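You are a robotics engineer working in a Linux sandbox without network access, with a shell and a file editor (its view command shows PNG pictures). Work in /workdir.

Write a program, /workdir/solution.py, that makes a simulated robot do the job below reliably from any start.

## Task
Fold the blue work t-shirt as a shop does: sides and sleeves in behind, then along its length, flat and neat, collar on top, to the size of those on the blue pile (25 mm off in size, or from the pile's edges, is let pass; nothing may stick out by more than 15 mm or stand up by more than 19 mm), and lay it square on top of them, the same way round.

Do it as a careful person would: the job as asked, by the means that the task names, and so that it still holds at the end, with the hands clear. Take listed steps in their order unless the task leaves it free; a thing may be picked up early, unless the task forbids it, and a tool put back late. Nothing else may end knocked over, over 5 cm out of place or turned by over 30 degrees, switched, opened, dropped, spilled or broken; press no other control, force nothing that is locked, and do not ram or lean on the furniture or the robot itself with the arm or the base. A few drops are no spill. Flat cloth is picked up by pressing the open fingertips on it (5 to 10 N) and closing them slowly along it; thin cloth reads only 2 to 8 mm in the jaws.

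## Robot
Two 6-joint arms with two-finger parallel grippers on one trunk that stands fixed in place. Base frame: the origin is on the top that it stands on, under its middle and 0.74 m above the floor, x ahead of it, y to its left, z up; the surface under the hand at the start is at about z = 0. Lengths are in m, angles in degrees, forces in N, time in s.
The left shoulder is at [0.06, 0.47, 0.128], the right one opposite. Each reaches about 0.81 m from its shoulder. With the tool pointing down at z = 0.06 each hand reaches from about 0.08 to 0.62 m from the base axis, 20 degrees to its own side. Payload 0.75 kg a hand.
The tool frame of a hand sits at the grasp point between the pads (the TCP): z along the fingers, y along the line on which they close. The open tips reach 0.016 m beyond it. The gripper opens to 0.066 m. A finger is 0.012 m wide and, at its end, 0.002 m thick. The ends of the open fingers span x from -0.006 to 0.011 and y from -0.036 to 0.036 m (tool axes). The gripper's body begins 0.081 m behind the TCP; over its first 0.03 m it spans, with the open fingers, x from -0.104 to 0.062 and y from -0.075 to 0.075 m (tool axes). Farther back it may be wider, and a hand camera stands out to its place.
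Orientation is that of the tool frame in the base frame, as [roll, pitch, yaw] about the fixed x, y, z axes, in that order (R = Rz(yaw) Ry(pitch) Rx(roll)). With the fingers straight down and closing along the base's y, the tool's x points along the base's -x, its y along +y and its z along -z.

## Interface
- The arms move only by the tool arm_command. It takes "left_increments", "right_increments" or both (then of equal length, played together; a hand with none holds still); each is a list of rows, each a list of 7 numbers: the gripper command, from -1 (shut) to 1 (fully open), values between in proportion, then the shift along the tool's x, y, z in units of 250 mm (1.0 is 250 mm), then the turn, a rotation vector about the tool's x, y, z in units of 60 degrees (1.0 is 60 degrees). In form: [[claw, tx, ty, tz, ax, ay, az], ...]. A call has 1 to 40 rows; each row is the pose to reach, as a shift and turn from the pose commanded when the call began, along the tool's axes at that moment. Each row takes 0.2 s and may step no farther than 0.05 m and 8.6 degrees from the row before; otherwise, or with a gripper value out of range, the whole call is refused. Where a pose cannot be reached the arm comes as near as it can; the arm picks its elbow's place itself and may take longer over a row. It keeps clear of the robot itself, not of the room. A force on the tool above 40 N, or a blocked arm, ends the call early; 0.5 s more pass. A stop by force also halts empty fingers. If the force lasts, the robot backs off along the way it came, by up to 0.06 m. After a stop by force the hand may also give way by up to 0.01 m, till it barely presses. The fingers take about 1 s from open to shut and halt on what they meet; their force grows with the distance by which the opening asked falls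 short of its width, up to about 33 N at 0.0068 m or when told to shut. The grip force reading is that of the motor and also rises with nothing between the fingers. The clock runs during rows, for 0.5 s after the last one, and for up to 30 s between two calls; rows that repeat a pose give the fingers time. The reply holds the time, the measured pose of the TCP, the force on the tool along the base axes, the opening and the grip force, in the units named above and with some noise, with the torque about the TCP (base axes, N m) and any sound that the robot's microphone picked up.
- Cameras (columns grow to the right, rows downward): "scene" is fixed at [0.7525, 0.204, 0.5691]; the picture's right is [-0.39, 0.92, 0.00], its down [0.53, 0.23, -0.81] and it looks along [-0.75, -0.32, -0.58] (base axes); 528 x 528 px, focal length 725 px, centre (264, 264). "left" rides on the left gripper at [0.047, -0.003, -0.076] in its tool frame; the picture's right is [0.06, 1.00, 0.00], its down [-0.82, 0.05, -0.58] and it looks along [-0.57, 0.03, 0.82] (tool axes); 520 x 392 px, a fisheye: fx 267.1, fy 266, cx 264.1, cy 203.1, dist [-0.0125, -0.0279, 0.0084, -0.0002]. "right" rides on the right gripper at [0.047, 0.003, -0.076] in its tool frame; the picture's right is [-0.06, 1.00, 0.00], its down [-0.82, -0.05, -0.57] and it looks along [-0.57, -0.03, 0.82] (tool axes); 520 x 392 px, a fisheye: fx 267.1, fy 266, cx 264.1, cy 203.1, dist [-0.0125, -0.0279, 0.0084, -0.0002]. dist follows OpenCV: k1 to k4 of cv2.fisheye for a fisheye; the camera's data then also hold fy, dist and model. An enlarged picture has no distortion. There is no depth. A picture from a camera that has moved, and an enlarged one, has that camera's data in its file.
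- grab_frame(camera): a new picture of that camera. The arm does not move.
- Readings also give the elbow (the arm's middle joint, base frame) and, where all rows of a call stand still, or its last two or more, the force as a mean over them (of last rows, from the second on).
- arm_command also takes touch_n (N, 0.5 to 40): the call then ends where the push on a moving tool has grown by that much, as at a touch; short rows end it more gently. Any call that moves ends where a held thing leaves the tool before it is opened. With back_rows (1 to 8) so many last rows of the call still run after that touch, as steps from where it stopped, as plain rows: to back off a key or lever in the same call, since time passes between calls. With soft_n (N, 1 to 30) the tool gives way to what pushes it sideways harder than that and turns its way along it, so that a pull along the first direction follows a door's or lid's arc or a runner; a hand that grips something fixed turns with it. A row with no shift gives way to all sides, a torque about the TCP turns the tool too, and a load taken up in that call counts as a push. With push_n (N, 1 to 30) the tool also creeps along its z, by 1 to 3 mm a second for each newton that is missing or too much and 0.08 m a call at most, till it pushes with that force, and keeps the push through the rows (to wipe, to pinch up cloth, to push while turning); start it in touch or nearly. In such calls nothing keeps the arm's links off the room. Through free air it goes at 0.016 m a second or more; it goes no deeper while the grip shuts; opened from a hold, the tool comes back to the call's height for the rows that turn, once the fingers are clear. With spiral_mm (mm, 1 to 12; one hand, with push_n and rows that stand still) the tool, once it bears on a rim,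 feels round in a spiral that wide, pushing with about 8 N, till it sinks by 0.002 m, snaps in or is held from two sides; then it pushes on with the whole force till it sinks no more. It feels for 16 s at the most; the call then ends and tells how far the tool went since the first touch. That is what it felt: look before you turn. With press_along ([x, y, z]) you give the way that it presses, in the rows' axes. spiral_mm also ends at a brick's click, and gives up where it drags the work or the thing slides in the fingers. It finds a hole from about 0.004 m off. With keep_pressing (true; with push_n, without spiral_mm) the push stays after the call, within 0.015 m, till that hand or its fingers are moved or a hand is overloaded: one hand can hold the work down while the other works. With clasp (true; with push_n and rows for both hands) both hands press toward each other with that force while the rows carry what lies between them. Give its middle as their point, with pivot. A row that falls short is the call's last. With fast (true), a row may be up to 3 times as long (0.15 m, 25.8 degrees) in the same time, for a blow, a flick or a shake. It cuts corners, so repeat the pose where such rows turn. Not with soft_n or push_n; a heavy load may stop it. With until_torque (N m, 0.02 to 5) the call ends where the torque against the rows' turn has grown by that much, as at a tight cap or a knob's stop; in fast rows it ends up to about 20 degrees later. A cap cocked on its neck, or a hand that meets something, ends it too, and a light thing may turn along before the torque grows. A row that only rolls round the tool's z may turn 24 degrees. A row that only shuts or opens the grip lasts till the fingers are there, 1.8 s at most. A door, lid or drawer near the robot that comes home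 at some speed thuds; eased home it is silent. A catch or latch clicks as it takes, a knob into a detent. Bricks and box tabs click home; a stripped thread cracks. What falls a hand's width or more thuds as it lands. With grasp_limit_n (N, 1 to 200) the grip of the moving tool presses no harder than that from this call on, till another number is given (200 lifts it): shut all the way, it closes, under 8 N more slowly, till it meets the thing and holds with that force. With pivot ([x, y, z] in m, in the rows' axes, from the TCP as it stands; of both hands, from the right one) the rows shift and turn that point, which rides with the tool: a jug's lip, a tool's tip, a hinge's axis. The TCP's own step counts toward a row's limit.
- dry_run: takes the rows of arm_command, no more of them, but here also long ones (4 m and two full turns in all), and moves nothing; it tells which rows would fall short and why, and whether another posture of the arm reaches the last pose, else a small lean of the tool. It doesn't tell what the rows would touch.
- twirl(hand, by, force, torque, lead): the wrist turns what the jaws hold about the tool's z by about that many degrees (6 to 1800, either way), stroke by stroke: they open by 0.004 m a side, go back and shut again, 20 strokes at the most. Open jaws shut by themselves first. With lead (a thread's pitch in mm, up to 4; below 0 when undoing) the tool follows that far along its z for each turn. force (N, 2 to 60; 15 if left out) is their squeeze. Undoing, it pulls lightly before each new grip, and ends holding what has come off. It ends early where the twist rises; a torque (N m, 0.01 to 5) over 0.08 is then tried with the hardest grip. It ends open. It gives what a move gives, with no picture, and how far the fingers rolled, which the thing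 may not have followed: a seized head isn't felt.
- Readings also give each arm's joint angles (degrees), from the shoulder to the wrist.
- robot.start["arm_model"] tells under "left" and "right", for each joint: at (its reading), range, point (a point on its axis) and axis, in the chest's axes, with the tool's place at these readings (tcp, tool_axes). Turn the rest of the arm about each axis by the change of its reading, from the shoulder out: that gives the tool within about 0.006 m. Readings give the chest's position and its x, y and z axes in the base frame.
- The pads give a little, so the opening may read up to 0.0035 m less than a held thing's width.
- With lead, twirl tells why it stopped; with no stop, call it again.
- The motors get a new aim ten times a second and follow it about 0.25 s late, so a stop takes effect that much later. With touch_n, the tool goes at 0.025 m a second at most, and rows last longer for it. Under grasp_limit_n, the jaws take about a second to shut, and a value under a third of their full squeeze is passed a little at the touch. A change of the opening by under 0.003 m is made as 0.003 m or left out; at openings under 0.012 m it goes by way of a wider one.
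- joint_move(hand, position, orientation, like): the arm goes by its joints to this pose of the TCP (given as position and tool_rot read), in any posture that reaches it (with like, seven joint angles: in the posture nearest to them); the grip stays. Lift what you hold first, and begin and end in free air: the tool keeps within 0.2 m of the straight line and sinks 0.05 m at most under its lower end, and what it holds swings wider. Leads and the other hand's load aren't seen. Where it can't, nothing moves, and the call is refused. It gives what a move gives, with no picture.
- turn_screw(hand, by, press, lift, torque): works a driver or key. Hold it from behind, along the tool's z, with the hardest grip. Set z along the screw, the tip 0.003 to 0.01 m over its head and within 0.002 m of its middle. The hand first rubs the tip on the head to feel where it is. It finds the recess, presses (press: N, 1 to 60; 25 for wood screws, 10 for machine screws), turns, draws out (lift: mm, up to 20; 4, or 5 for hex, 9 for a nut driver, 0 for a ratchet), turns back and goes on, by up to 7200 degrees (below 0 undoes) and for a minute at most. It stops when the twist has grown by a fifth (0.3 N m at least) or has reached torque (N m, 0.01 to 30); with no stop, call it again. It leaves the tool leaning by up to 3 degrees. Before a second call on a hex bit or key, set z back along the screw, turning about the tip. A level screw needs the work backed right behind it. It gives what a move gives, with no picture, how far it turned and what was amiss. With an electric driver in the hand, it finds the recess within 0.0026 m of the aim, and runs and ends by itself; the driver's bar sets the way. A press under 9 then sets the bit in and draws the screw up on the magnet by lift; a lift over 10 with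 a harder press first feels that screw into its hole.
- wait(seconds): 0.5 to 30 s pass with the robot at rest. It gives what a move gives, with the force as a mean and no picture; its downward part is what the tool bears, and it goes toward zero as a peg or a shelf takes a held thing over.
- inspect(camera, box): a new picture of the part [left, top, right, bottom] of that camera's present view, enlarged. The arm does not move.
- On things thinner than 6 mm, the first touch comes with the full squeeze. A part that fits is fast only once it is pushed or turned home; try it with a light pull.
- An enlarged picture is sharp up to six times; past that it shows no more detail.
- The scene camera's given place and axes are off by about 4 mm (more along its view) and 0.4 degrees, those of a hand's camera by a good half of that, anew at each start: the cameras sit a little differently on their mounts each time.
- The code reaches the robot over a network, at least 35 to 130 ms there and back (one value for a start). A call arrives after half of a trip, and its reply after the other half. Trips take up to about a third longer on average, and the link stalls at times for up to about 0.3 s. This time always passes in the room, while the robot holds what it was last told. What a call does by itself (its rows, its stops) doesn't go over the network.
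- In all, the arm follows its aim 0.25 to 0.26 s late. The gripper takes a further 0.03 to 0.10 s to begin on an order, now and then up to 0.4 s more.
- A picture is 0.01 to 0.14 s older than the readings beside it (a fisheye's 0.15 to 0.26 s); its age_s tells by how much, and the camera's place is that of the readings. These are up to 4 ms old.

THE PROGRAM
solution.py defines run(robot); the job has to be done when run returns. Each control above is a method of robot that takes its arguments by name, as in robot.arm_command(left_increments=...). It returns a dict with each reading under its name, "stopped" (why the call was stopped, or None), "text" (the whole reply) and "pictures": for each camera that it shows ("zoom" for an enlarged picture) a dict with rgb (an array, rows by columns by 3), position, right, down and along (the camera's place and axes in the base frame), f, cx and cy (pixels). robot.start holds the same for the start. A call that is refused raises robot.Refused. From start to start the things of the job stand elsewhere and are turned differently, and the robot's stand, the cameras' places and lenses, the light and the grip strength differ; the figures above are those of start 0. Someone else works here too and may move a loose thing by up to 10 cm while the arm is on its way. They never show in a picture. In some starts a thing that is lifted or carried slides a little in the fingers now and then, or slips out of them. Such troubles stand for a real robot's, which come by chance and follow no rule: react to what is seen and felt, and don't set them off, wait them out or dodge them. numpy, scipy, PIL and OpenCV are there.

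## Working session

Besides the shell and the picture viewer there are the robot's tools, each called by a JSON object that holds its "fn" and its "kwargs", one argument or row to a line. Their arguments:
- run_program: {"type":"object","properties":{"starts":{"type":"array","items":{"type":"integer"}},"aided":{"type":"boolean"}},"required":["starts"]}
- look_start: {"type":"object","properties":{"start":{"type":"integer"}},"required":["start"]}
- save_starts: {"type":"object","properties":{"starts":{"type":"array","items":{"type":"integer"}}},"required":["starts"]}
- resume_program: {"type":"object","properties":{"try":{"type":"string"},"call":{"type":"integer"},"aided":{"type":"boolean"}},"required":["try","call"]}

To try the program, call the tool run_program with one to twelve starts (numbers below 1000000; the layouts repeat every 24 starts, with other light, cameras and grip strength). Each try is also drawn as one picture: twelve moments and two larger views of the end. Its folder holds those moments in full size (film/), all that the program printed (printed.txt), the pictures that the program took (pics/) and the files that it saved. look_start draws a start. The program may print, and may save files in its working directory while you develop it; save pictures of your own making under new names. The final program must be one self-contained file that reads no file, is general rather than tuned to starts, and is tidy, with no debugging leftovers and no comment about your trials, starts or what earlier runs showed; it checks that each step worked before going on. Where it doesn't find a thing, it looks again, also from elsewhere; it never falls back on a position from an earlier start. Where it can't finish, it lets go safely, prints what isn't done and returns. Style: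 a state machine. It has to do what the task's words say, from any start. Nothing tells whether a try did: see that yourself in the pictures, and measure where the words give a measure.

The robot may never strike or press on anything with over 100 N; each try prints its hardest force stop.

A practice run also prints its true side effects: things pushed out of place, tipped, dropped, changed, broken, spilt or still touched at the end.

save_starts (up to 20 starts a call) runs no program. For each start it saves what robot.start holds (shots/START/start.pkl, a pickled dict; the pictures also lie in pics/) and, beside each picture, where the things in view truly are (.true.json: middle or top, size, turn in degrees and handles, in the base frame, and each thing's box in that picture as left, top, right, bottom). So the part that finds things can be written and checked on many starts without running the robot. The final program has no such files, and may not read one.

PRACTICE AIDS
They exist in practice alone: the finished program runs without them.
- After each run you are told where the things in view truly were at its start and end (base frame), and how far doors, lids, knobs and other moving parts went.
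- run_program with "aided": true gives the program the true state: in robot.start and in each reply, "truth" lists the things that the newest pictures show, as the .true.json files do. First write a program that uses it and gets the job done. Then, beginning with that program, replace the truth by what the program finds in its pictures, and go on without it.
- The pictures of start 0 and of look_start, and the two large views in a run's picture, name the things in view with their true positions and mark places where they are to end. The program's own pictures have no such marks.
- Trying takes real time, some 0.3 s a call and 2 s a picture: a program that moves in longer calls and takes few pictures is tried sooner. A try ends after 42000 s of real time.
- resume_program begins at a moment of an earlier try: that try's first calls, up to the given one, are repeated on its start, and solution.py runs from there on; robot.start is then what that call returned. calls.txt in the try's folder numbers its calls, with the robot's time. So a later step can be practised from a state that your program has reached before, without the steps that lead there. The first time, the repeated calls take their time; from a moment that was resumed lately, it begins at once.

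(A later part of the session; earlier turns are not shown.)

```bash
cd /workdir && cat dev/rec.py dev/data.py dev/res.py dev/fz.py dev/height.py dev/sc.py dev/tips.py dev/fake2.py dev/build.py; ls runs | tail -20; ls runs/026_start483 | head -100; nproc; free -g
```

```text
"""dev-only recorder around the robot: logs calls, saves pictures with truth"""
import pickle,time,numpy as np,os
np.set_printoptions(precision=3,suppress=True,linewidth=200)
def log(*a):
    with open('log.txt','a') as f: print(*a,file=f)
def START(): return int(os.getcwd().split('start')[-1].split('_')[0])
class Rec:
    def __init__(s,robot):
        s._r=robot; s.start=robot.start; s.Refused=robot.Refused; s.n=0; s.k=0; s.t0=time.time(); s.last=robot.start; s.truth={}; s.tag=''; s.hist=[]; s.hands=None
        s._note(robot.start)
    def _note(s,r):
        for t in r.get('truth') or []:
            s.truth['shirt' if 'neck' in t else ('top' if t['centre'][2]>.02 else 'low') if 'folded' in t['name'] else t['name']]=t
    def __getattr__(s,name):
        def call(**k):
            r=getattr(s._r,name)(**k); s.n+=1; s._note(r)
            if 'left_position' in r: s.last=r
            rd={k_:v for k_,v in s.last.items() if k_ not in('pictures','truth','arm_model')}
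            if name=='arm_command':
                s.hist.append((s.n,s.tag,rd)); pickle.dump(s.hist,open('hist.pkl','wb'))
                log(f"[{s.n} t={r['time_s']} real={time.time()-s.t0:.0f}] {s.tag}",*[f"{h[0].upper()}{np.array(r[h+'_position'])} F{np.round(r[h+'_wrist_force']).astype(int)} w{r[h+'_gripper_width']:.4f}" for h in('left','right') if h+'_increments' in k],r['stopped'] or '')
                extra=[l for l in r['text'].split('\n') if not l.startswith(('time_s','left','right','chest')) and l.strip()]
                if extra: log('     text:',' | '.join(extra)[:300])
            if name in('grab_frame','inspect'):
                p=dict(next(iter(r['pictures'].values()))); p.update(cam=k['camera'],read=rd,truth=r.get('truth'),n=s.n)
                if s.hands is not None: p['cal']={h:(a.offsets,a.mount) for h,a in s.hands.arm.items()}
                s.k+=1; pickle.dump(p,open(f"p{s.k:03d}_{s.tag}_{k['camera']}.pkl",'wb'))
            return r
        return call
    def scene(s,tag=None):
        if tag: s.tag=tag
        s.grab_frame(camera='scene'); t=s.truth.get('shirt')
        if t: log('   truth',s.tag,'own',t['own_corners'],'N',t['neck'],'open',t['lies_open'],'top',t['top_z'],'corners',t['corners'])
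import sys,glob,pickle,time,os; sys.path.insert(0,'/workdir/dev')
from find import *
import cam
from sheet import sheet
np.set_printoptions(precision=3,suppress=True,linewidth=200)
ST=pickle.load(open('/workdir/shots/218/start.pkl','rb'))
def runs(keys): return [r for k in keys.split(',') for r in sorted(glob.glob(f'/workdir/runs/{k}'+('*' if '_' not in k else '')),key=lambda r:int(r.split('start')[-1].split('_')[0]))]
def name(run): return run.split('start')[-1]
def pics(run,tags=None,cams=HANDS):
    fs=[f for f in sorted(glob.glob(run+'/p*.pkl')) if f[:-4].split('_')[-1] in cams and (tags is None or os.path.basename(f).split('_')[1] in tags.split(','))]
    return [pickle.load(open(f,'rb')) for f in fs]
def arms_of(run):
    arms={h:Arm(h,ST) for h in HANDS}
    cal=pickle.load(open(run+'/cal.pk','rb')) if os.path.exists(run+'/cal.pk') else pickle.load(open(sorted(glob.glob(run+'/p*.pkl'))[-1],'rb'))['cal']
    for h,(o,m) in cal.items(): arms[h].offsets,arms[h].mount=o,m
    return arms
def views(run,tags=None):
    arms=arms_of(run); P=pics(run,tags); T={}
    for p in P:
        for t in p.get('truth') or []: T['shirt' if 'neck' in t else ('top' if t['centre'][2]>.02 else 'low') if 'folded' in t['name'] else t['name']]=t
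    return [View(arms[p['cam']],p,p['read']) for p in P],T
def fuse(V,G,z):
    s=0;w=1e-9
    for v in V:
        a,m=v.from_above(G,z); p=v.pose()[0]; d=np.sqrt(((G.xy-p[:2])**2).sum(-1)+(p[2]-z)**2); k=(m*((p[2]-z)/d**3)**2)[...,None]
        s=s+a*k; w=w+k
    return (s/w).astype(np.uint8)
"""python dev/res.py runs : key numbers"""
import sys,re; sys.path.insert(0,'/workdir/dev')
from data import *
def truth_at(run,tag):
    T={}
    for p in pics(run,tag,('scene',)+HANDS):
        for t in p.get('truth') or []: T['shirt' if 'neck' in t else ('top' if t['centre'][2]>.02 else 'low') if 'folded' in t['name'] else t['name']]=t
    return T
def result(run,tags='patted,sweep'):
    V,T=views(run,tags)
    if not V or 'top' not in T: return ''
    B=Box(T['top']['centre'][:2],T['top']['yaw']-90,.372,.286); s=T['shirt']
    o=largest_cloth(Chart(V,.05)); P=B.own(o.cells); out=''
    for a in(-.11,-.05,.03,.13):
        k=abs(P[:,0]-a)<.004; out+=' %d|%d'%(P[k,1].min()*1e3,P[k,1].max()*1e3) if k.any() else ' -'
    f=lambda p:'(%d,%d)'%tuple(B.own(np.array(p[:2]))*1e3)
    return f"sides{out} len {P[:,0].min()*1e3:.0f}|{P[:,0].max()*1e3:.0f} N{f(s['neck'])} own {''.join(map(f,s['own_corners']))} quad {''.join(map(f,s['corners']))} top {s['top_z']}"
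if __name__=='__main__':
  for run in runs(sys.argv[1]):
    L=open(run+'/log.txt').read(); print('==',name(run),*re.findall('variant (.*)',L),open(run+'/printed.txt').read().strip()[:80])
    w=[''.join(f'{h}{float(x)*1e3:.1f}' for h,x in re.findall(r'([LR])\[.*?\] F\[.*?\] w([\d.]+)',l) if float(x)<.012) for l in re.findall(r'\] strip (.*)',L)]
    print('   pinch',*[x for x in w if x],'| strip',*re.findall(r"## strip .*?'width': ([\d.]+)",L),'| laid top',*re.findall(r'truth laid .* top ([\d.]+)',L))
    m=re.search(r'truth foldandlay own (.*) N (.*) open .* corners (.*)',L)
    if m: print('   strip own',*['(%d,%d)'%(p[0]*1e3,p[1]*1e3) for p in eval(m[1])+[eval(m[2])]],'quad',*['(%d,%d)'%(p[0]*1e3,p[1]*1e3) for p in eval(m[3])])
    print('  ',result(run))
"""python dev/fz.py runs tags cols w x0 x1 y0 y1 z : fused hand-camera orthos"""
import sys; sys.path.insert(0,'/workdir/dev')
from data import *
a=sys.argv[1:]; r=[float(x) for x in a[4:]]; w=int(a[3]); res=(r[3]-r[2])/w; ims=[];L=[]
for run in runs(a[0]):
    for tag in a[1].split(','):
        V,T=views(run,tag)
        if V: ims.append(cam.grid(np.clip(fuse(V,Grid(r[:2],r[2:4],res),r[4])*1.25,0,255).astype(np.uint8),r[:2],r[2:4],res,list(T.values()))); L.append(name(run)+' '+tag)
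sheet(ims,'/workdir/viz/s.png',int(a[2]),w,L)
"""python dev/height.py runs tags cols [z0] : fused ortho + plane-sweep heights"""
import sys; sys.path.insert(0,'/workdir/dev')
from data import *
def heights(V,xr,yr,zs,res=.001,win=17):
    G=Grid(xr,yr,res); S=[]
    for z in zs:
        s=0;w=0;q=0;w2=0
        for v in V:
            a,m=v.from_above(G,z); g=np.log(a.astype(np.float32).sum(-1)+30); g=cv2.GaussianBlur(g,(0,0),1)-cv2.GaussianBlur(g,(0,0),5)
            g=g/np.sqrt(cv2.GaussianBlur(g*g,(0,0),7)+1e-5); p=v.pose()[0]; d=np.sqrt(((G.xy-p[:2])**2).sum(-1)+(p[2]-z)**2)
            k=(shrink(m,8)*((p[2]-z)/d)**4).astype(np.float32); s=s+k*g; w=w+k; q=q+(k*g)**2; w2=w2+k*k
        S.append(cv2.GaussianBlur(s*s-q,(0,0),win/3)/(cv2.GaussianBlur(w*w-w2,(0,0),win/3)+1e-4))
    S=np.array(S); return G,np.array(zs)[S.argmax(0)],S.max(0)
def picture(V,xr,yr,z0,T=None):
    G,Z,C=heights(V,xr,yr,np.arange(z0-.004,z0+.054,.002),win=27); M=shrink(grow(Chart(V,z0+.012,G).share>.5,15),19)
    im=cv2.applyColorMap(np.clip((Z-z0)/.05*255,0,255).astype(np.uint8),cv2.COLORMAP_TURBO)[...,::-1].copy(); im[~M|(C<.08)]//=4
    print('height pct',np.percentile(Z[M&(C>.15)]-z0,[5,25,50,75,95,99]),'conf',np.median(C[M]))
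    return np.hstack([cam.grid(np.clip(fuse(V,G,z0+.018)*1.3,0,255).astype(np.uint8),xr,yr,.001,T),cam.grid(im,xr,yr,.001)])
if __name__=='__main__':
    rows=[];L=[]
    for r in runs(sys.argv[1]):
        for tag in sys.argv[2].split(','):
            V,T=views(r,tag)
            if V: rows.append(picture(V,(.15,.59),(-.23,.19),float(sys.argv[4]) if len(sys.argv)>4 else .039,list(T.values()))); L.append(r.split('/')[-1]+' '+tag)
    sheet(rows,'/workdir/viz/s.png',int(sys.argv[3]),rows[0].shape[1],L)
"""python dev/sc.py runs tags cols w [cam]: raw pictures sheet"""
import sys; sys.path.insert(0,'/workdir/dev')
from data import *
a=sys.argv[1:]; ims=[];L=[]
for run in runs(a[0]):
    for tag in a[1].split(','):
        for p in pics(run,tag,tuple(a[4].split(',')) if len(a)>4 else ('scene',)):
            ims.append(p['rgb']); L.append(f"{name(run)} {tag} {p['n']}")
sheet(ims,'/workdir/viz/s.png',int(a[2]),int(a[3]),L)
"""python dev/tips.py runs tags : calibrated finger tip places per call"""
import sys; sys.path.insert(0,'/workdir/dev')
from data import *
def tips(arms,rd,h):
    a=arms[h]; p,R=a.corrected(a.joints(rd),np.array(rd[h+'_position']),Rotation.from_euler('xyz',rd[h+'_tool_rot'],degrees=True).as_matrix())
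    return p+tip_offset(R),R
if __name__=='__main__':
  for run in runs(sys.argv[1]):
    arms=arms_of(run); print(run); last=None
    for n,tag,rd in pickle.load(open(run+'/hist.pkl','rb')):
        if tag in sys.argv[2].split(','):
            for h in HANDS:
                t,R=tips(arms,rd,h)
                if t[2]<float(sys.argv[3]): print('  ',n,tag,h[0],t,'dz fingers %.3f'%(R[2,1]*.066),'tilt %.0f'%np.degrees(np.arccos(-R[2,2])),'F',np.round(rd[h+'_wrist_force']),'w',rd[h+'_gripper_width'],'STOP' if rd['stopped'] else '')
"""kinematic dry run with synthetic charts: python dev/fake2.py layouts"""
import sys,os,pickle,importlib.util,cv2,collections; sys.path.insert(0,'/workdir/dev')
import numpy as np
from fake import Fake
from kin import *
W=pickle.load(open('/workdir/dev/worlds.pk','rb'))
def go(n):
    d=f'/tmp/fake_start{n}'; os.system(f'rm -rf {d}; mkdir {d}'); os.chdir(d)
    sp=importlib.util.spec_from_file_location('sol','/workdir/solution.py'); m=importlib.util.module_from_spec(sp); sp.loader.exec_module(m)
    w={'pile':m.Box(**W[n][0]),'shirt':W[n][1],'tag':''}; end=W[n][2]; Real=m.Chart; rng=np.random.default_rng(n+int(os.environ.get('SEED',0)))
    class Chart(Real):
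        def __init__(s,views,z,grid=Real.GRID):
            s.grid=G=grid; M=np.zeros(G.xy.shape[:2],np.uint8); B=w['pile']; L,H=B.length/2,B.width/2
            pile=np.array([B.point(*p) for p in((L,H),(L,-H),(-L+.03,-H),(-L,-.075),(-L+.015,0),(-L,.075),(-L+.03,H))])
            for P in(pile,w['shirt']):
                if P is not None: cv2.fillPoly(M,[np.rint((np.array(P)-G.origin)/G.cell)[:,::-1].astype(np.int32)],1)
            s.share=M*1.; s.seen=M<9; s.dark=G.xy[...,1]<end
    m.Chart=Chart; m.Calibration.solve=lambda s:999; m.Hands.look=lambda s,h:w.__setitem__('looks',w.get('looks',0)+1)
    note=m.note; times=[]
    def hook(job,tag,*a):
        if tag=='hover': return
        w['tag']=tag; y=w['pile'].centre[1]; times.append(f"{tag}:{f.r['time_s']:.0f}")
        if tag=='slide_heap': w['shirt']=w['shirt']+(lambda s:s)(m.unit(job.arm['left'].shoulder[:2]-job.corner)*(job.arm['left'].radius(job.corner)-.68))*np.clip((w['shirt'][:,1:]-job.shoulder[1])/.2,.25,1)
        if tag=='rested': w['shirt']=None
        if tag=='up': w['shirt']=np.array([(.57,0),(.55,-.56),(.36,-.65),(.29,-.625),(.18,-.62),(.17,0)])+[0,y+.28]
        if tag=='plan': w['pile']=w['pile'].moved(a[0]+rng.normal(0,.008,2),a[1]+rng.normal(0,3))
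        if tag=='hang2': w['shirt']=np.array([(.48,.26),(.48,-.38),(.41,-.415),(.34,-.40),(.27,-.415),(.20,-.38),(.20,.26)])+[0,y]
        if tag=='hang3': w['shirt']=None
        note(job,tag,*a)
    m.note=hook
    f=Fake(218); out=[]; import builtins,fake
    fake.print=lambda *a:out.append(w['tag']+' '+' '.join(map(str,a)))
    cmd=f.arm_command; arm=m.Arm('left',f.start)
    def command(**k):
        r=dict(cmd(**k),text=''); q=arm.joints(r); e=arm.shoulder+(m.rot_z(-q[0])@m.rot_y(q[1]+arm.CRANK))[:,2]*arm.UPPER
        if e[1]>end+1.44-.1: out.append(f"{w['tag']} elbow {e.round(2)} wall {end+1.44:.2f}")
        return r
    f.arm_command=command
    m.run(f); print('==',n,'time',f.r['time_s'],'calls',f.n,'looks',w['looks'],'pushes',open('log.txt').read().count('## plan'))
    if os.environ.get('T'): print(*times)
    for o in out[:int(os.environ.get('N',6))]: print('   ',o)
for n in sys.argv[1:]: go(int(n))
"""python dev/build.py [dev] -> solution.py"""
import re,sys
dev=len(sys.argv)>1
parts=[open(f'/workdir/dev/{n}.py').read() for n in('core','find','motion','job')]
s=parts[0]+''.join('\n\n'+re.sub(r'^from \w+ import \*\n+','',p) for p in parts[1:])
if dev: s+='\n\n'+open('/workdir/dev/devtail.py').read()
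else: s=re.sub(r'^ *note\(self.*\n','',s,flags=re.M)
open('/workdir/solution.py','w').write(s); print(len(s.split('\n')),'lines')
024_start46
024_start47
024_start74
025_start171
025_start179
025_start218
025_start5
025_start58
026_start481
026_start482
026_start483
026_start484
026_start487
026_start489
026_start490
026_start491
026_start492
026_start506
026_start507
026_start515
calls.txt
film
film.png
hist.pkl
log.txt
p001_survey_left.pkl
p002_survey_right.pkl
p003_survey_left.pkl
p004_survey_right.pkl
p005_survey_left.pkl
p006_survey_right.pkl
p007_survey_left.pkl
p008_survey_right.pkl
p009_survey_left.pkl
p010_survey_right.pkl
p011_survey_left.pkl
p012_survey_right.pkl
p013_survey_left.pkl
p014_survey_right.pkl
p015_survey_left.pkl
p016_survey_right.pkl
p017_survey_left.pkl
p018_survey_right.pkl
p019_survey_left.pkl
p020_survey_right.pkl
p021_slideheap_right.pkl
p022_slideheap_left.pkl
p023_slideheap_right.pkl
p024_pickup_scene.pkl
p025_hover_left.pkl
p026_hover_right.pkl
p027_rested_scene.pkl
p028_fetchpile_left.pkl
p029_push_scene.pkl
p030_hover_left.pkl
p031_plan_left.pkl
p032_plan_left.pkl
p033_push_scene.pkl
p034_hover_left.pkl
p035_plan_left.pkl
p036_plan_left.pkl
p037_spread_scene.pkl
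p038_hover_left.pkl
p039_up_scene.pkl
p040_up_right.pkl
p041_up_left.pkl
p042_up_right.pkl
p043_up_left.pkl
p044_up_right.pkl
p045_foldsides_scene.pkl
p046_hover_left.pkl
p047_hover_right.pkl
p048_hang2_scene.pkl
p049_turn_scene.pkl
p050_turn_right.pkl
p051_turn_left.pkl
p052_turn_right.pkl
p053_turn_left.pkl
p054_turn_right.pkl
p055_foldandlay_scene.pkl
p056_hover_left.pkl
p057_hover_right.pkl
p058_hang3_scene.pkl
p059_laid_scene.pkl
p060_patted_scene.pkl
p061_sweep_right.pkl
p062_sweep_right.pkl
p063_sweep_right.pkl
p064_sweep_right.pkl
p065_sweep_left.pkl
p066_sweep_left.pkl
p067_sweep_left.pkl
p068_sweep_left.pkl
p069_patted_left.pkl
p070_patted_right.pkl
p071_patted_left.pkl
p072_patted_right.pkl
p073_push_scene.pkl
p074_hover_right.pkl
p075_plan_left.pkl
p076_plan_left.pkl
p077_end_scene.pkl
pics
printed.txt
s000_survey.pk
s030_pile.pk
s030_slide_heap.pk
s040_pick_up.pk
s049_fetch_pile.pk
s049_rested.pk
s052_push.pk
s056_plan.pk
s061_push.pk
s065_plan.pk
s070_spread.pk
s076_up.pk
s088_fold_sides.pk
s088_side.pk
s095_hang2.pk
s097_turn.pk
2
               total        used        free      shared  buff/cache   available
Mem:               3           0           3           0           0           3
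Swap:              0           0           0
```

```bash
cd /workdir && python dev/res.py 026
```

```text
== 481 0.075 20 
   pinch L6.9R4.6 R4.6 R6.3 L6.3R4.4 | strip 0.276 | laid top 0.087
   strip own (388,235) (198,212) (339,-252) (288,-303) (346,-404) quad (486,-383) (484,236) (194,213) (269,-426)
   sides -127|144 -125|140 -126|140 -135|136 len -205|185 N(-187,30) own (-76,-17)(-64,87)(-77,69)(-108,-12) quad (165,-115)(163,144)(-174,117)(-186,-87) top 0.088
== 482 0.055 0 
   pinch L6.5R4.3 R4.3 R4.6 L8.9R6.1 L7.6R5.3 | strip 0.258 0.26 | laid top 0.08
   strip own (431,237) (262,234) (384,-250) (329,-298) (290,-409) quad (458,-388) (480,237) (215,246) (212,-424)
   sides -126|155 -136|157 -137|158 -124|153 len -200|207 N(-194,66) own (-61,-129)(-59,77)(-55,9)(-66,-19) quad (184,-93)(195,154)(-191,146)(-169,-123) top 0.076
== 483 0.055 20 
   pinch L4.0R4.4 L7.5R7.9 L6.6R6.6 | strip 0.272 | laid top 0.085
   strip own (419,224) (260,213) (340,-282) (295,-302) (342,-417) quad (471,-401) (463,234) (206,220) (245,-429)
   sides -136|155 -139|160 -130|155 -128|143 len -192|182 N(-182,14) own (-52,-48)(-86,93)(-90,19)(-93,-10) quad (169,-117)(163,140)(-182,125)(-155,-134) top 0.084
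== 484 0.055 0 
   pinch L3.5R4.4 L4.8R5.5 L4.8 L8.3R8.8 L7.2R6.9 | strip 0.27 0.278 | laid top 0.083
   strip own (395,233) (299,220) (351,-282) (313,-308) (340,-416) quad (484,-390) (482,227) (223,234) (215,-404)
   sides -157|162 -150|163 -141|152 -127|136 len -201|192 N(-193,17) own (-54,-90)(-62,93)(-121,26)(-103,-14) quad (182,-116)(179,129)(-203,133)(-164,-158) top 0.078
== 487 0.075 35 Not done: the pile could not be pushed back to its place
   pinch L2.3R0.0 L2.1R4.1 L3.2R3.5 L4.6R6.2 L6.4R6.7 L5.1R5.1 | strip 0.266 0.265 0.276 | laid top 0.09
   strip own (425,225) (298,201) (359,-304) (297,-311) (335,-421) quad (469,-396) (481,218) (205,208) (201,-409)
   sides -122|147 -124|143 -124|137 -122|139 len -204|190 N(-195,5) own (-74,-68)(-53,40)(-102,30)(-85,-22) quad (164,-113)(154,125)(-191,126)(-176,-120) top 0.089
== 489 0.055 20 
   pinch L6.6R6.0 L6.2R4.2 | strip 0.268 | laid top 0.09
   strip own (393,231) (274,211) (355,-300) (337,-317) (340,-417) quad (466,-404) (478,220) (209,222) (226,-423)
   sides -135|150 -131|154 -128|152 -123|148 len -200|181 N(-169,9) own (-57,-32)(-68,59)(-94,17)(-82,-17) quad (165,-109)(170,139)(-198,121)(-156,-122) top 0.089
== 490 0.055 35 Not done: the step 'fold_and_lay' did not work
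   pinch L6.6R4.3 R3.1 R3.1 L6.6R1.6 R1.6 R1.6 L6.2R0.0 L6.2R0.0 | strip 0.271 0.284 0.29 0.283 | laid top
   strip own (421,249) (262,153) (231,-359) (222,-246) (458,-396) quad (455,-408) (471,235) (218,195) (176,-386)
   
== 491 0.055 35 Not done: the step 'fold_and_lay' did not work
   pinch L3.5R4.3 L4.3R4.7 L4.7R5.5 L4.3R6.2 L4.3 L4.7 L3.9R3.9 L3.9R4.3 L3.9R3.9 L4.3R2.0 L4.7R0.0 | strip 0.268 0.275 0.273 0.272 | laid top
   strip own (382,261) (254,177) (268,-353) (244,-252) (486,-392) quad (481,-399) (475,234) (211,193) (208,-370)
   
== 492 0.075 0 Not done: the pile was not found
   pinch L4.4R7.3 L4.7 L4.4 L7.0R6.2 L6.5R4.9 | strip 0.278 0.284 | laid top 0.138
   strip own (436,241) (279,201) (339,-298) (320,-297) (337,-422) quad (467,-399) (484,233) (190,207) (226,-414)
   sides -139|162 -132|163 -129|158 -127|156 len -260|162 N(-167,28) own (-14,-62)(-198,70)(-109,-2)(-76,-39) quad (7,7)(-181,148)(-262,58)(-130,-142) top 0.138
== 506 0.075 0 
   pinch L3.6R5.0 L4.3R6.8 L4.3 L7.9R7.2 L6.8R6.8 | strip 0.264 0.268 | laid top 0.085
   strip own (427,244) (323,208) (376,-298) (294,-294) (334,-419) quad (467,-391) (477,237) (215,228) (223,-425)
   sides -128|152 -128|149 -127|149 -122|143 len -195|204 N(-170,31) own (-56,-89)(-50,23)(-124,-5)(-89,9) quad (181,-95)(177,131)(-193,150)(-159,-121) top 0.083
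== 507 0.075 20 
   pinch L8.0R5.2 L3.2R4.0 | strip 0.254 | laid top 0.095
   strip own (433,241) (350,207) (389,-295) (302,-289) (333,-422) quad (471,-393) (473,235) (216,221) (247,-440)
   sides -143|154 -134|139 -129|132 -123|128 len -196|184 N(-179,47) own (-107,-98)(-85,86)(-164,30)(-144,-29) quad (168,74)(-161,180)(-151,-135)(138,-89) top 0.095
== 515 0.075 35 
   pinch L4.7R5.0 L5.0R4.3 L6.8R7.9 L6.1R6.1 | strip 0.264 | laid top 0.098
   strip own (423,246) (282,222) (385,-267) (342,-292) (352,-409) quad (481,-394) (490,239) (235,247) (217,-403)
   sides -137|133 -129|126 -126|125 -130|127 len -207|178 N(-176,-3) own (-65,-31)(-50,24)(-85,5)(-76,-19) quad (158,-116)(153,136)(-188,115)(-178,-85) top 0.099
```

```bash
cd /workdir && python dev/fz.py 026 sweep 4 420 .13 .6 -.24 .19 .05; cat runs/026_start483/log.txt | cut -c1-220 | sed -n 30,200p
```

```text
   truth rested own [[0.371, 0.109, 0.002], [0.343, 0.285, 0.049], [0.293, -0.255, 0.156], [0.14, -0.034, 0.009]] N [0.331, -0.23, 0.173] open 0.24 top 0.311 corners [[0.356, -0.245, 0.248], [0.355, 0.283, 0.045], [0.248
## fetch_pile
[50 t=75.7 real=744] fetchpile L[0.455 0.302 0.309] F[-11   5  -9] w0.0658 
## push [0.366 0.295] 12.403 [ 0.366 -0.005] 0
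   truth push own [[0.371, 0.109, 0.002], [0.343, 0.285, 0.049], [0.292, -0.255, 0.156], [0.14, -0.034, 0.009]] N [0.33, -0.23, 0.173] open 0.24 top 0.311 corners [[0.356, -0.245, 0.248], [0.355, 0.283, 0.045], [0.248, 0
   slabs ([0.358, 0.295, 0.029], 103.0) ([0.346, 0.283, 0.009], 100.0)
[53 t=79.2 real=843] push L[0.367 0.471 0.063] F[1 0 3] w0.0658 
[55 t=84.5 real=998] push L[0.412 0.153 0.032] F[-3  6  4] w0.0658 R[ 0.354 -0.401  0.4  ] F[ 2  0 -3] w0.0042 
[56 t=86.1 real=1043] push L[0.41  0.178 0.168] F[ 2 -1 -5] w0.0658 
## plan [ 0.366 -0.005] -0.641
[57 t=87.9 real=1096] plan L[0.28  0.123 0.3  ] F[ 2 -3 -2] w0.0658 
[59 t=92.4 real=1219] plan L[0.28  0.123 0.304] F[ 2 -4  0] w0.0658 
## push [0.38  0.004] 0.941 [ 0.37  -0.025] 0
   truth push own [[0.362, -0.131, 0.002], [0.358, -0.008, 0.049], [0.297, -0.47, 0.257], [0.143, -0.3, 0.003]] N [0.326, -0.434, 0.272] open 0.21 top 0.417 corners [[0.348, -0.451, 0.348], [0.369, -0.011, 0.045], [0.239
   slabs ([0.376, 0.0, 0.029], 91.0) ([0.362, 0.009, 0.009], 90.0)
[62 t=97.2 real=1351] push L[0.426 0.176 0.06 ] F[ 1 -1  3] w0.0658 
[64 t=99.3 real=1413] push L[0.424 0.132 0.033] F[-7  8  3] w0.0658 R[ 0.354 -0.401  0.412] F[ 0  1 -5] w0.0042 
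[65 t=101.1 real=1463] push L[0.423 0.158 0.166] F[ 3 -1 -4] w0.0658 
## plan [ 0.37  -0.025] 0.136
[66 t=102.9 real=1515] plan L[0.277 0.125 0.31 ] F[-6  9 -7] w0.0658 
[68 t=107.4 real=1642] plan L[0.278 0.125 0.31 ] F[ 1 -1  2] w0.0658 
## spread
   truth spread own [[0.36, -0.148, 0.002], [0.357, -0.025, 0.049], [0.301, -0.473, 0.269], [0.144, -0.319, 0.004]] N [0.327, -0.436, 0.284] open 0.21 top 0.429 corners [[0.35, -0.451, 0.36], [0.368, -0.029, 0.045], [0.2
   slabs ([0.375, -0.018, 0.029], 91.0) ([0.36, -0.008, 0.009], 90.0)
[71 t=111.3 real=1753] spread L[ 0.338 -0.011  0.077] F[  5 -11   0] w0.0497 
[73 t=112.4 real=1783] spread L[ 0.34  -0.014  0.066] F[1 0 3] w0.0497 
[74 t=113.8 real=1825] spread L[ 0.339 -0.014  0.064] F[-1  4  2] w0.0022 
[75 t=117.6 real=1932] spread L[0.434 0.272 0.567] F[ -8   2 -13] w0.0022 R[ 0.458 -0.339  0.568] F[0 2 3] w0.0042 
## up
   truth up own [[0.451, 0.22, 0.107], [0.45, 0.264, 0.56], [0.419, -0.271, 0.416], [0.443, -0.306, 0.053]] N [0.476, -0.367, 0.43] open 0.11 top 0.586 corners [[0.504, -0.378, 0.355], [0.457, 0.275, 0.54], [0.437, 0.267
[77 t=121.9 real=2092] up L[0.221 0.27  0.111] F[ 4 -7  1] w0.0022 R[ 0.253 -0.339  0.099] F[5 5 0] w0.0042 
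[78 t=123.7 real=2144] up L[0.22 0.27 0.11] F[-2  2 -2] w0.0462 R[ 0.252 -0.339  0.099] F[3 3 0] w0.0460 
[79 t=124.9 real=2161] up L[0.228 0.294 0.195] F[ 0 -1 -4] w0.0462 R[ 0.272 -0.362  0.193] F[ 1  2 -4] w0.0460 
[80 t=127.0 real=2163] up L[0.397 0.244 0.31 ] F[-9  6 -8] w0.0660 R[ 0.402 -0.179  0.307] F[-10  -8  -8] w0.0660 
[83 t=128.6 real=2166] up L[0.455 0.363 0.311] F[-11   3  -8] w0.0660 R[ 0.464 -0.299  0.299] F[14  6  8] w0.0660 
[86 t=130.8 real=2169] up R[ 0.401 -0.181  0.305] F[-10  -9  -8] w0.0660 
## fold_sides
   truth foldsides own [[0.57, 0.205, 0.005], [0.241, 0.248, 0.014], [0.22, -0.27, 0.001], [0.468, -0.303, 0.001]] N [0.259, -0.355, 0.011] open 0.64 top 0.071 corners [[0.596, 0.2, 0.003], [0.181, 0.244, 0.003], [0.198,
## side [ 0.384 -0.344] [0.521 0.202]
[89 t=135.3 real=2173] side L[0.518 0.206 0.049] F[ 2 -1  4] w0.0451 R[ 0.386 -0.344  0.046] F[1 1 3] w0.0449 
[92 t=136.5 real=2187] side L[0.52  0.205 0.019] F[ 1 -1  5] w0.0449 R[ 0.387 -0.343  0.018] F[-1  0  8] w0.0451 
[93 t=142.1 real=2375] side L[0.521 0.204 0.018] F[-4  2  6] w0.0042 R[ 0.387 -0.343  0.018] F[-4 -1 10] w0.0081 
[94 t=145.9 real=2482] side L[0.36  0.238 0.536] F[ 1  0 -4] w0.0024 R[ 0.359 -0.394  0.543] F[ -6   0 -11] w0.0035 
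## hang2
   truth hang2 own [[0.377, 0.24, 0.467], [0.349, 0.233, 0.194], [0.323, -0.294, 0.061], [0.392, -0.309, 0.334]] N [0.366, -0.419, 0.405] open 0.14 top 0.544 corners [[0.393, -0.439, 0.33], [0.388, 0.24, 0.461], [0.348, 
[96 t=149.2 real=2554] hang2 L[0.182 0.237 0.323] F[ 3 -5  2] w0.0024 R[ 0.183 -0.398  0.323] F[3 1 3] w0.0035 
## turn
   truth turn own [[0.195, 0.243, 0.243], [0.252, 0.217, 0.002], [0.338, -0.285, 0.001], [0.203, -0.307, 0.108]] N [0.178, -0.426, 0.185] open 0.29 top 0.323 corners [[0.2, -0.452, 0.112], [0.288, 0.232, 0.006], [0.177, 
[98 t=153.1 real=2673] turn L[0.464 0.227 0.035] F[-7  4  1] w0.0024 R[ 0.466 -0.384  0.033] F[-6 -2  2] w0.0035 
[99 t=155.1 real=2735] turn L[0.464 0.227 0.035] F[-4  2 -1] w0.0304 R[ 0.466 -0.384  0.033] F[-7 -1  2] w0.0306 
[100 t=156.3 real=2748] turn L[0.484 0.233 0.145] F[ 2 -1 -4] w0.0304 R[ 0.489 -0.388  0.145] F[ 1  1 -4] w0.0306 
[101 t=158.3 real=2749] turn L[0.339 0.181 0.3  ] F[ 0 -2 -5] w0.0660 R[ 0.345 -0.241  0.3  ] F[ 0  0 -4] w0.0656 
[104 t=160.7 real=2752] turn L[0.219 0.065 0.309] F[ 0  2 -1] w0.0660 R[ 0.227 -0.241  0.305] F[4 6 5] w0.0656 
[107 t=162.3 real=2755] turn R[ 0.341 -0.241  0.306] F[-6 -4 -6] w0.0656 
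## fold_and_lay
   truth foldandlay own [[0.419, 0.224, 0.004], [0.26, 0.213, 0.002], [0.34, -0.282, 0.001], [0.295, -0.302, 0.006]] N [0.342, -0.417, 0.002] open 0.5 top 0.061 corners [[0.471, -0.401, 0.012], [0.463, 0.234, 0.015], [0.
   slabs ([0.375, -0.018, 0.029], 91.0) ([0.36, -0.008, 0.009], 90.0)
## strip {'centre': [0.342, -0.262], 'heading': 90.642, 'length': 0.349, 'width': 0.272} {'centre': [0.378, -0.016], 'heading': 1.171, 'length': 0.349, 'width': 0.277} [ 0.339 -0.06 ]
[110 t=165.9 real=2758] strip L[ 0.225 -0.057  0.202] F[-1 16 -4] w0.0660 R[ 0.446 -0.065  0.189] F[-12  -9  -4] w0.0656 
[111 t=167.5 real=2759] strip L[ 0.256 -0.057  0.095] F[ 1 -2  3] w0.0660 R[ 0.419 -0.061  0.086] F[0 0 3] w0.0656 
[114 t=168.7 real=2775] strip L[ 0.257 -0.061  0.066] F[-2  0 10] w0.0660 R[ 0.421 -0.059  0.058] F[ 5  4 16] w0.0653 
[115 t=174.3 real=2993] strip L[ 0.258 -0.063  0.066] F[ 1 -6 10] w0.0040 R[ 0.421 -0.057  0.058] F[ 9  7 15] w0.0044 
[116 t=176.4 real=3061] strip L[ 0.257 -0.063  0.067] F[-1  6  0] w0.0660 R[ 0.417 -0.052  0.058] F[-4 -3  8] w0.0649 
[117 t=177.3 real=3089] strip L[ 0.257 -0.064  0.066] F[ 0 -5 13] w0.0658 R[ 0.418 -0.052  0.057] F[ 4  6 16] w0.0651 
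[118 t=182.8 real=3298] strip L[ 0.259 -0.064  0.065] F[-2  7  9] w0.0075 R[ 0.42  -0.054  0.057] F[ 1  1 16] w0.0079 
[119 t=188.5 real=3418] strip L[0.209 0.075 0.441] F[ -4   6 -10] w0.0066 R[ 0.219 -0.102  0.438] F[6 8 9] w0.0066 
## hang3
   truth hang3 own [[0.265, -0.066, 0.145], [0.214, 0.062, 0.133], [0.201, 0.0, 0.16], [0.213, -0.03, 0.17]] N [0.178, -0.008, 0.082] open 0.08 top 0.455 corners [[0.266, -0.121, 0.163], [0.219, 0.119, 0.384], [0.139, 0.
[121 t=193.2 real=3518] hang3 L[0.523 0.071 0.067] F[-13   7   3] w0.0070 R[ 0.532 -0.09   0.065] F[-15 -10   3] w0.0070 
[122 t=194.2 real=3542] hang3 L[0.526 0.073 0.065] F[-5  2  2] w0.0200 R[ 0.534 -0.092  0.062] F[-12  -8   0] w0.0200 
[123 t=196.1 real=3569] hang3 L[0.545 0.076 0.136] F[14 -8 -1] w0.0200 R[ 0.549 -0.094  0.135] F[15 11  2] w0.0200 
## laid
   truth laid own [[0.322, -0.068, 0.042], [0.287, 0.074, 0.044], [0.284, 0.0, 0.042], [0.282, -0.03, 0.046]] N [0.192, -0.007, 0.042] open 0.3 top 0.085 corners [[0.547, -0.134, 0.055], [0.536, 0.124, 0.055], [0.19, 0.1
   slabs ([0.375, -0.018, 0.029], 91.0) ([0.36, -0.008, 0.009], 90.0)
## pat_down
[125 t=197.6 real=3571] patdown L[0.526 0.11  0.099] F[ 16 -10   0] w0.0240 R[ 0.527 -0.05   0.115] F[-3 -2  1] w0.0242 
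[126 t=204.0 real=3653] patdown L[0.269 0.102 0.12 ] F[ 1  0 -5] w0.0240 R[ 0.278 -0.137  0.1  ] F[ 0  1 -4] w0.0242 
[127 t=205.7 real=3655] patdown L[0.371 0.171 0.265] F[-8  4 -4] w0.0240 R[ 0.379 -0.198  0.264] F[-7 -4 -4] w0.0242 
## patted
   truth patted own [[0.323, -0.067, 0.041], [0.287, 0.074, 0.044], [0.284, 0.0, 0.042], [0.282, -0.03, 0.046]] N [0.192, -0.007, 0.042] open 0.3 top 0.084 corners [[0.547, -0.133, 0.049], [0.536, 0.125, 0.055], [0.19, 0
   slabs ([0.375, -0.018, 0.029], 91.0) ([0.36, -0.008, 0.009], 90.0)
[129 t=208.8 real=3659] sweep L[0.316 0.423 0.315] F[ 1 -1 -5] w0.0240 
[130 t=211.9 real=3661] sweep R[ 0.28  -0.107  0.246] F[-4 -8 -5] w0.0656 
[132 t=213.3 real=3663] sweep R[ 0.41  -0.117  0.245] F[-10 -11  -7] w0.0656 
[134 t=214.8 real=3665] sweep R[ 0.527 -0.112  0.243] F[-12  -8  -5] w0.0656 
[136 t=216.1 real=3666] sweep R[ 0.503 -0.021  0.243] F[-7 -7 -2] w0.0656 
[138 t=218.8 real=3669] sweep R[ 0.325 -0.42   0.316] F[6 1 4] w0.0656 
[139 t=221.2 real=3671] sweep L[0.276 0.08  0.248] F[-5 10 -6] w0.0660 
[141 t=222.7 real=3673] sweep L[0.408 0.09  0.249] F[-10  11  -7] w0.0660 
[143 t=224.2 real=3674] sweep L[0.525 0.083 0.247] F[ 2 -2  2] w0.0660 
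[145 t=225.8 real=3676] sweep L[ 0.377 -0.007  0.246] F[-9 14 -7] w0.0660 
[147 t=227.8 real=3678] patted L[0.222 0.059 0.301] F[  6 -14   6] w0.0660 R[ 0.4   -0.241  0.306] F[-8 -6 -7] w0.0656 
[150 t=230.0 real=3681] patted L[0.34  0.182 0.304] F[ 9 -9  7] w0.0660 R[ 0.4   -0.241  0.307] F[-6 -5 -5] w0.0656 
## return_pile
## push [ 0.378 -0.016] 1.171 [0.379 0.284] 6.0
   truth push own [[0.323, -0.067, 0.041], [0.287, 0.074, 0.044], [0.284, 0.0, 0.042], [0.282, -0.03, 0.046]] N [0.192, -0.007, 0.042] open 0.3 top 0.084 corners [[0.547, -0.133, 0.049], [0.536, 0.125, 0.055], [0.19, 0.1
   slabs ([0.375, -0.018, 0.029], 91.0) ([0.36, -0.008, 0.009], 90.0)
[154 t=232.1 real=3685] push L[0.318 0.422 0.319] F[ 7 -1  4] w0.0660 
[155 t=236.8 real=3688] push R[ 0.373 -0.204  0.056] F[1 1 2] w0.0656 
[157 t=242.1 real=3812] push R[0.399 0.122 0.026] F[ -8 -14   5] w0.0656 
[158 t=244.0 real=3819] push R[0.407 0.079 0.146] F[ 7  7 -3] w0.0656 
## plan [0.379 0.284] 6.306
[159 t=247.4 real=3822] plan L[0.455 0.364 0.31 ] F[-10   3  -7] w0.0660 R[ 0.322 -0.422  0.315] F[ 0 -1 -5] w0.0656 
[161 t=249.6 real=3824] plan L[0.399 0.303 0.305] F[10 -5  6] w0.0660 
## end
   truth end own [[0.342, 0.22, 0.041], [0.296, 0.359, 0.044], [0.299, 0.285, 0.042], [0.299, 0.255, 0.046]] N [0.206, 0.271, 0.043] open 0.3 top 0.084 corners [[0.571, 0.17, 0.049], [0.54, 0.426, 0.055], [0.197, 0.382, 
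   slabs ([0.389, 0.271, 0.029], 95.0) ([0.376, 0.258, 0.009], 95.0)
[164 t=251.7 real=3827] end L[0.318 0.421 0.321] F[ 6 -1  5] w0.0660 R[ 0.322 -0.422  0.315] F[ 2  0 -1] w0.0656 
[165 t=254.3 real=3829] end L[ 0.246 -0.008  0.414] F[-3 10 -8] w0.0660 
```

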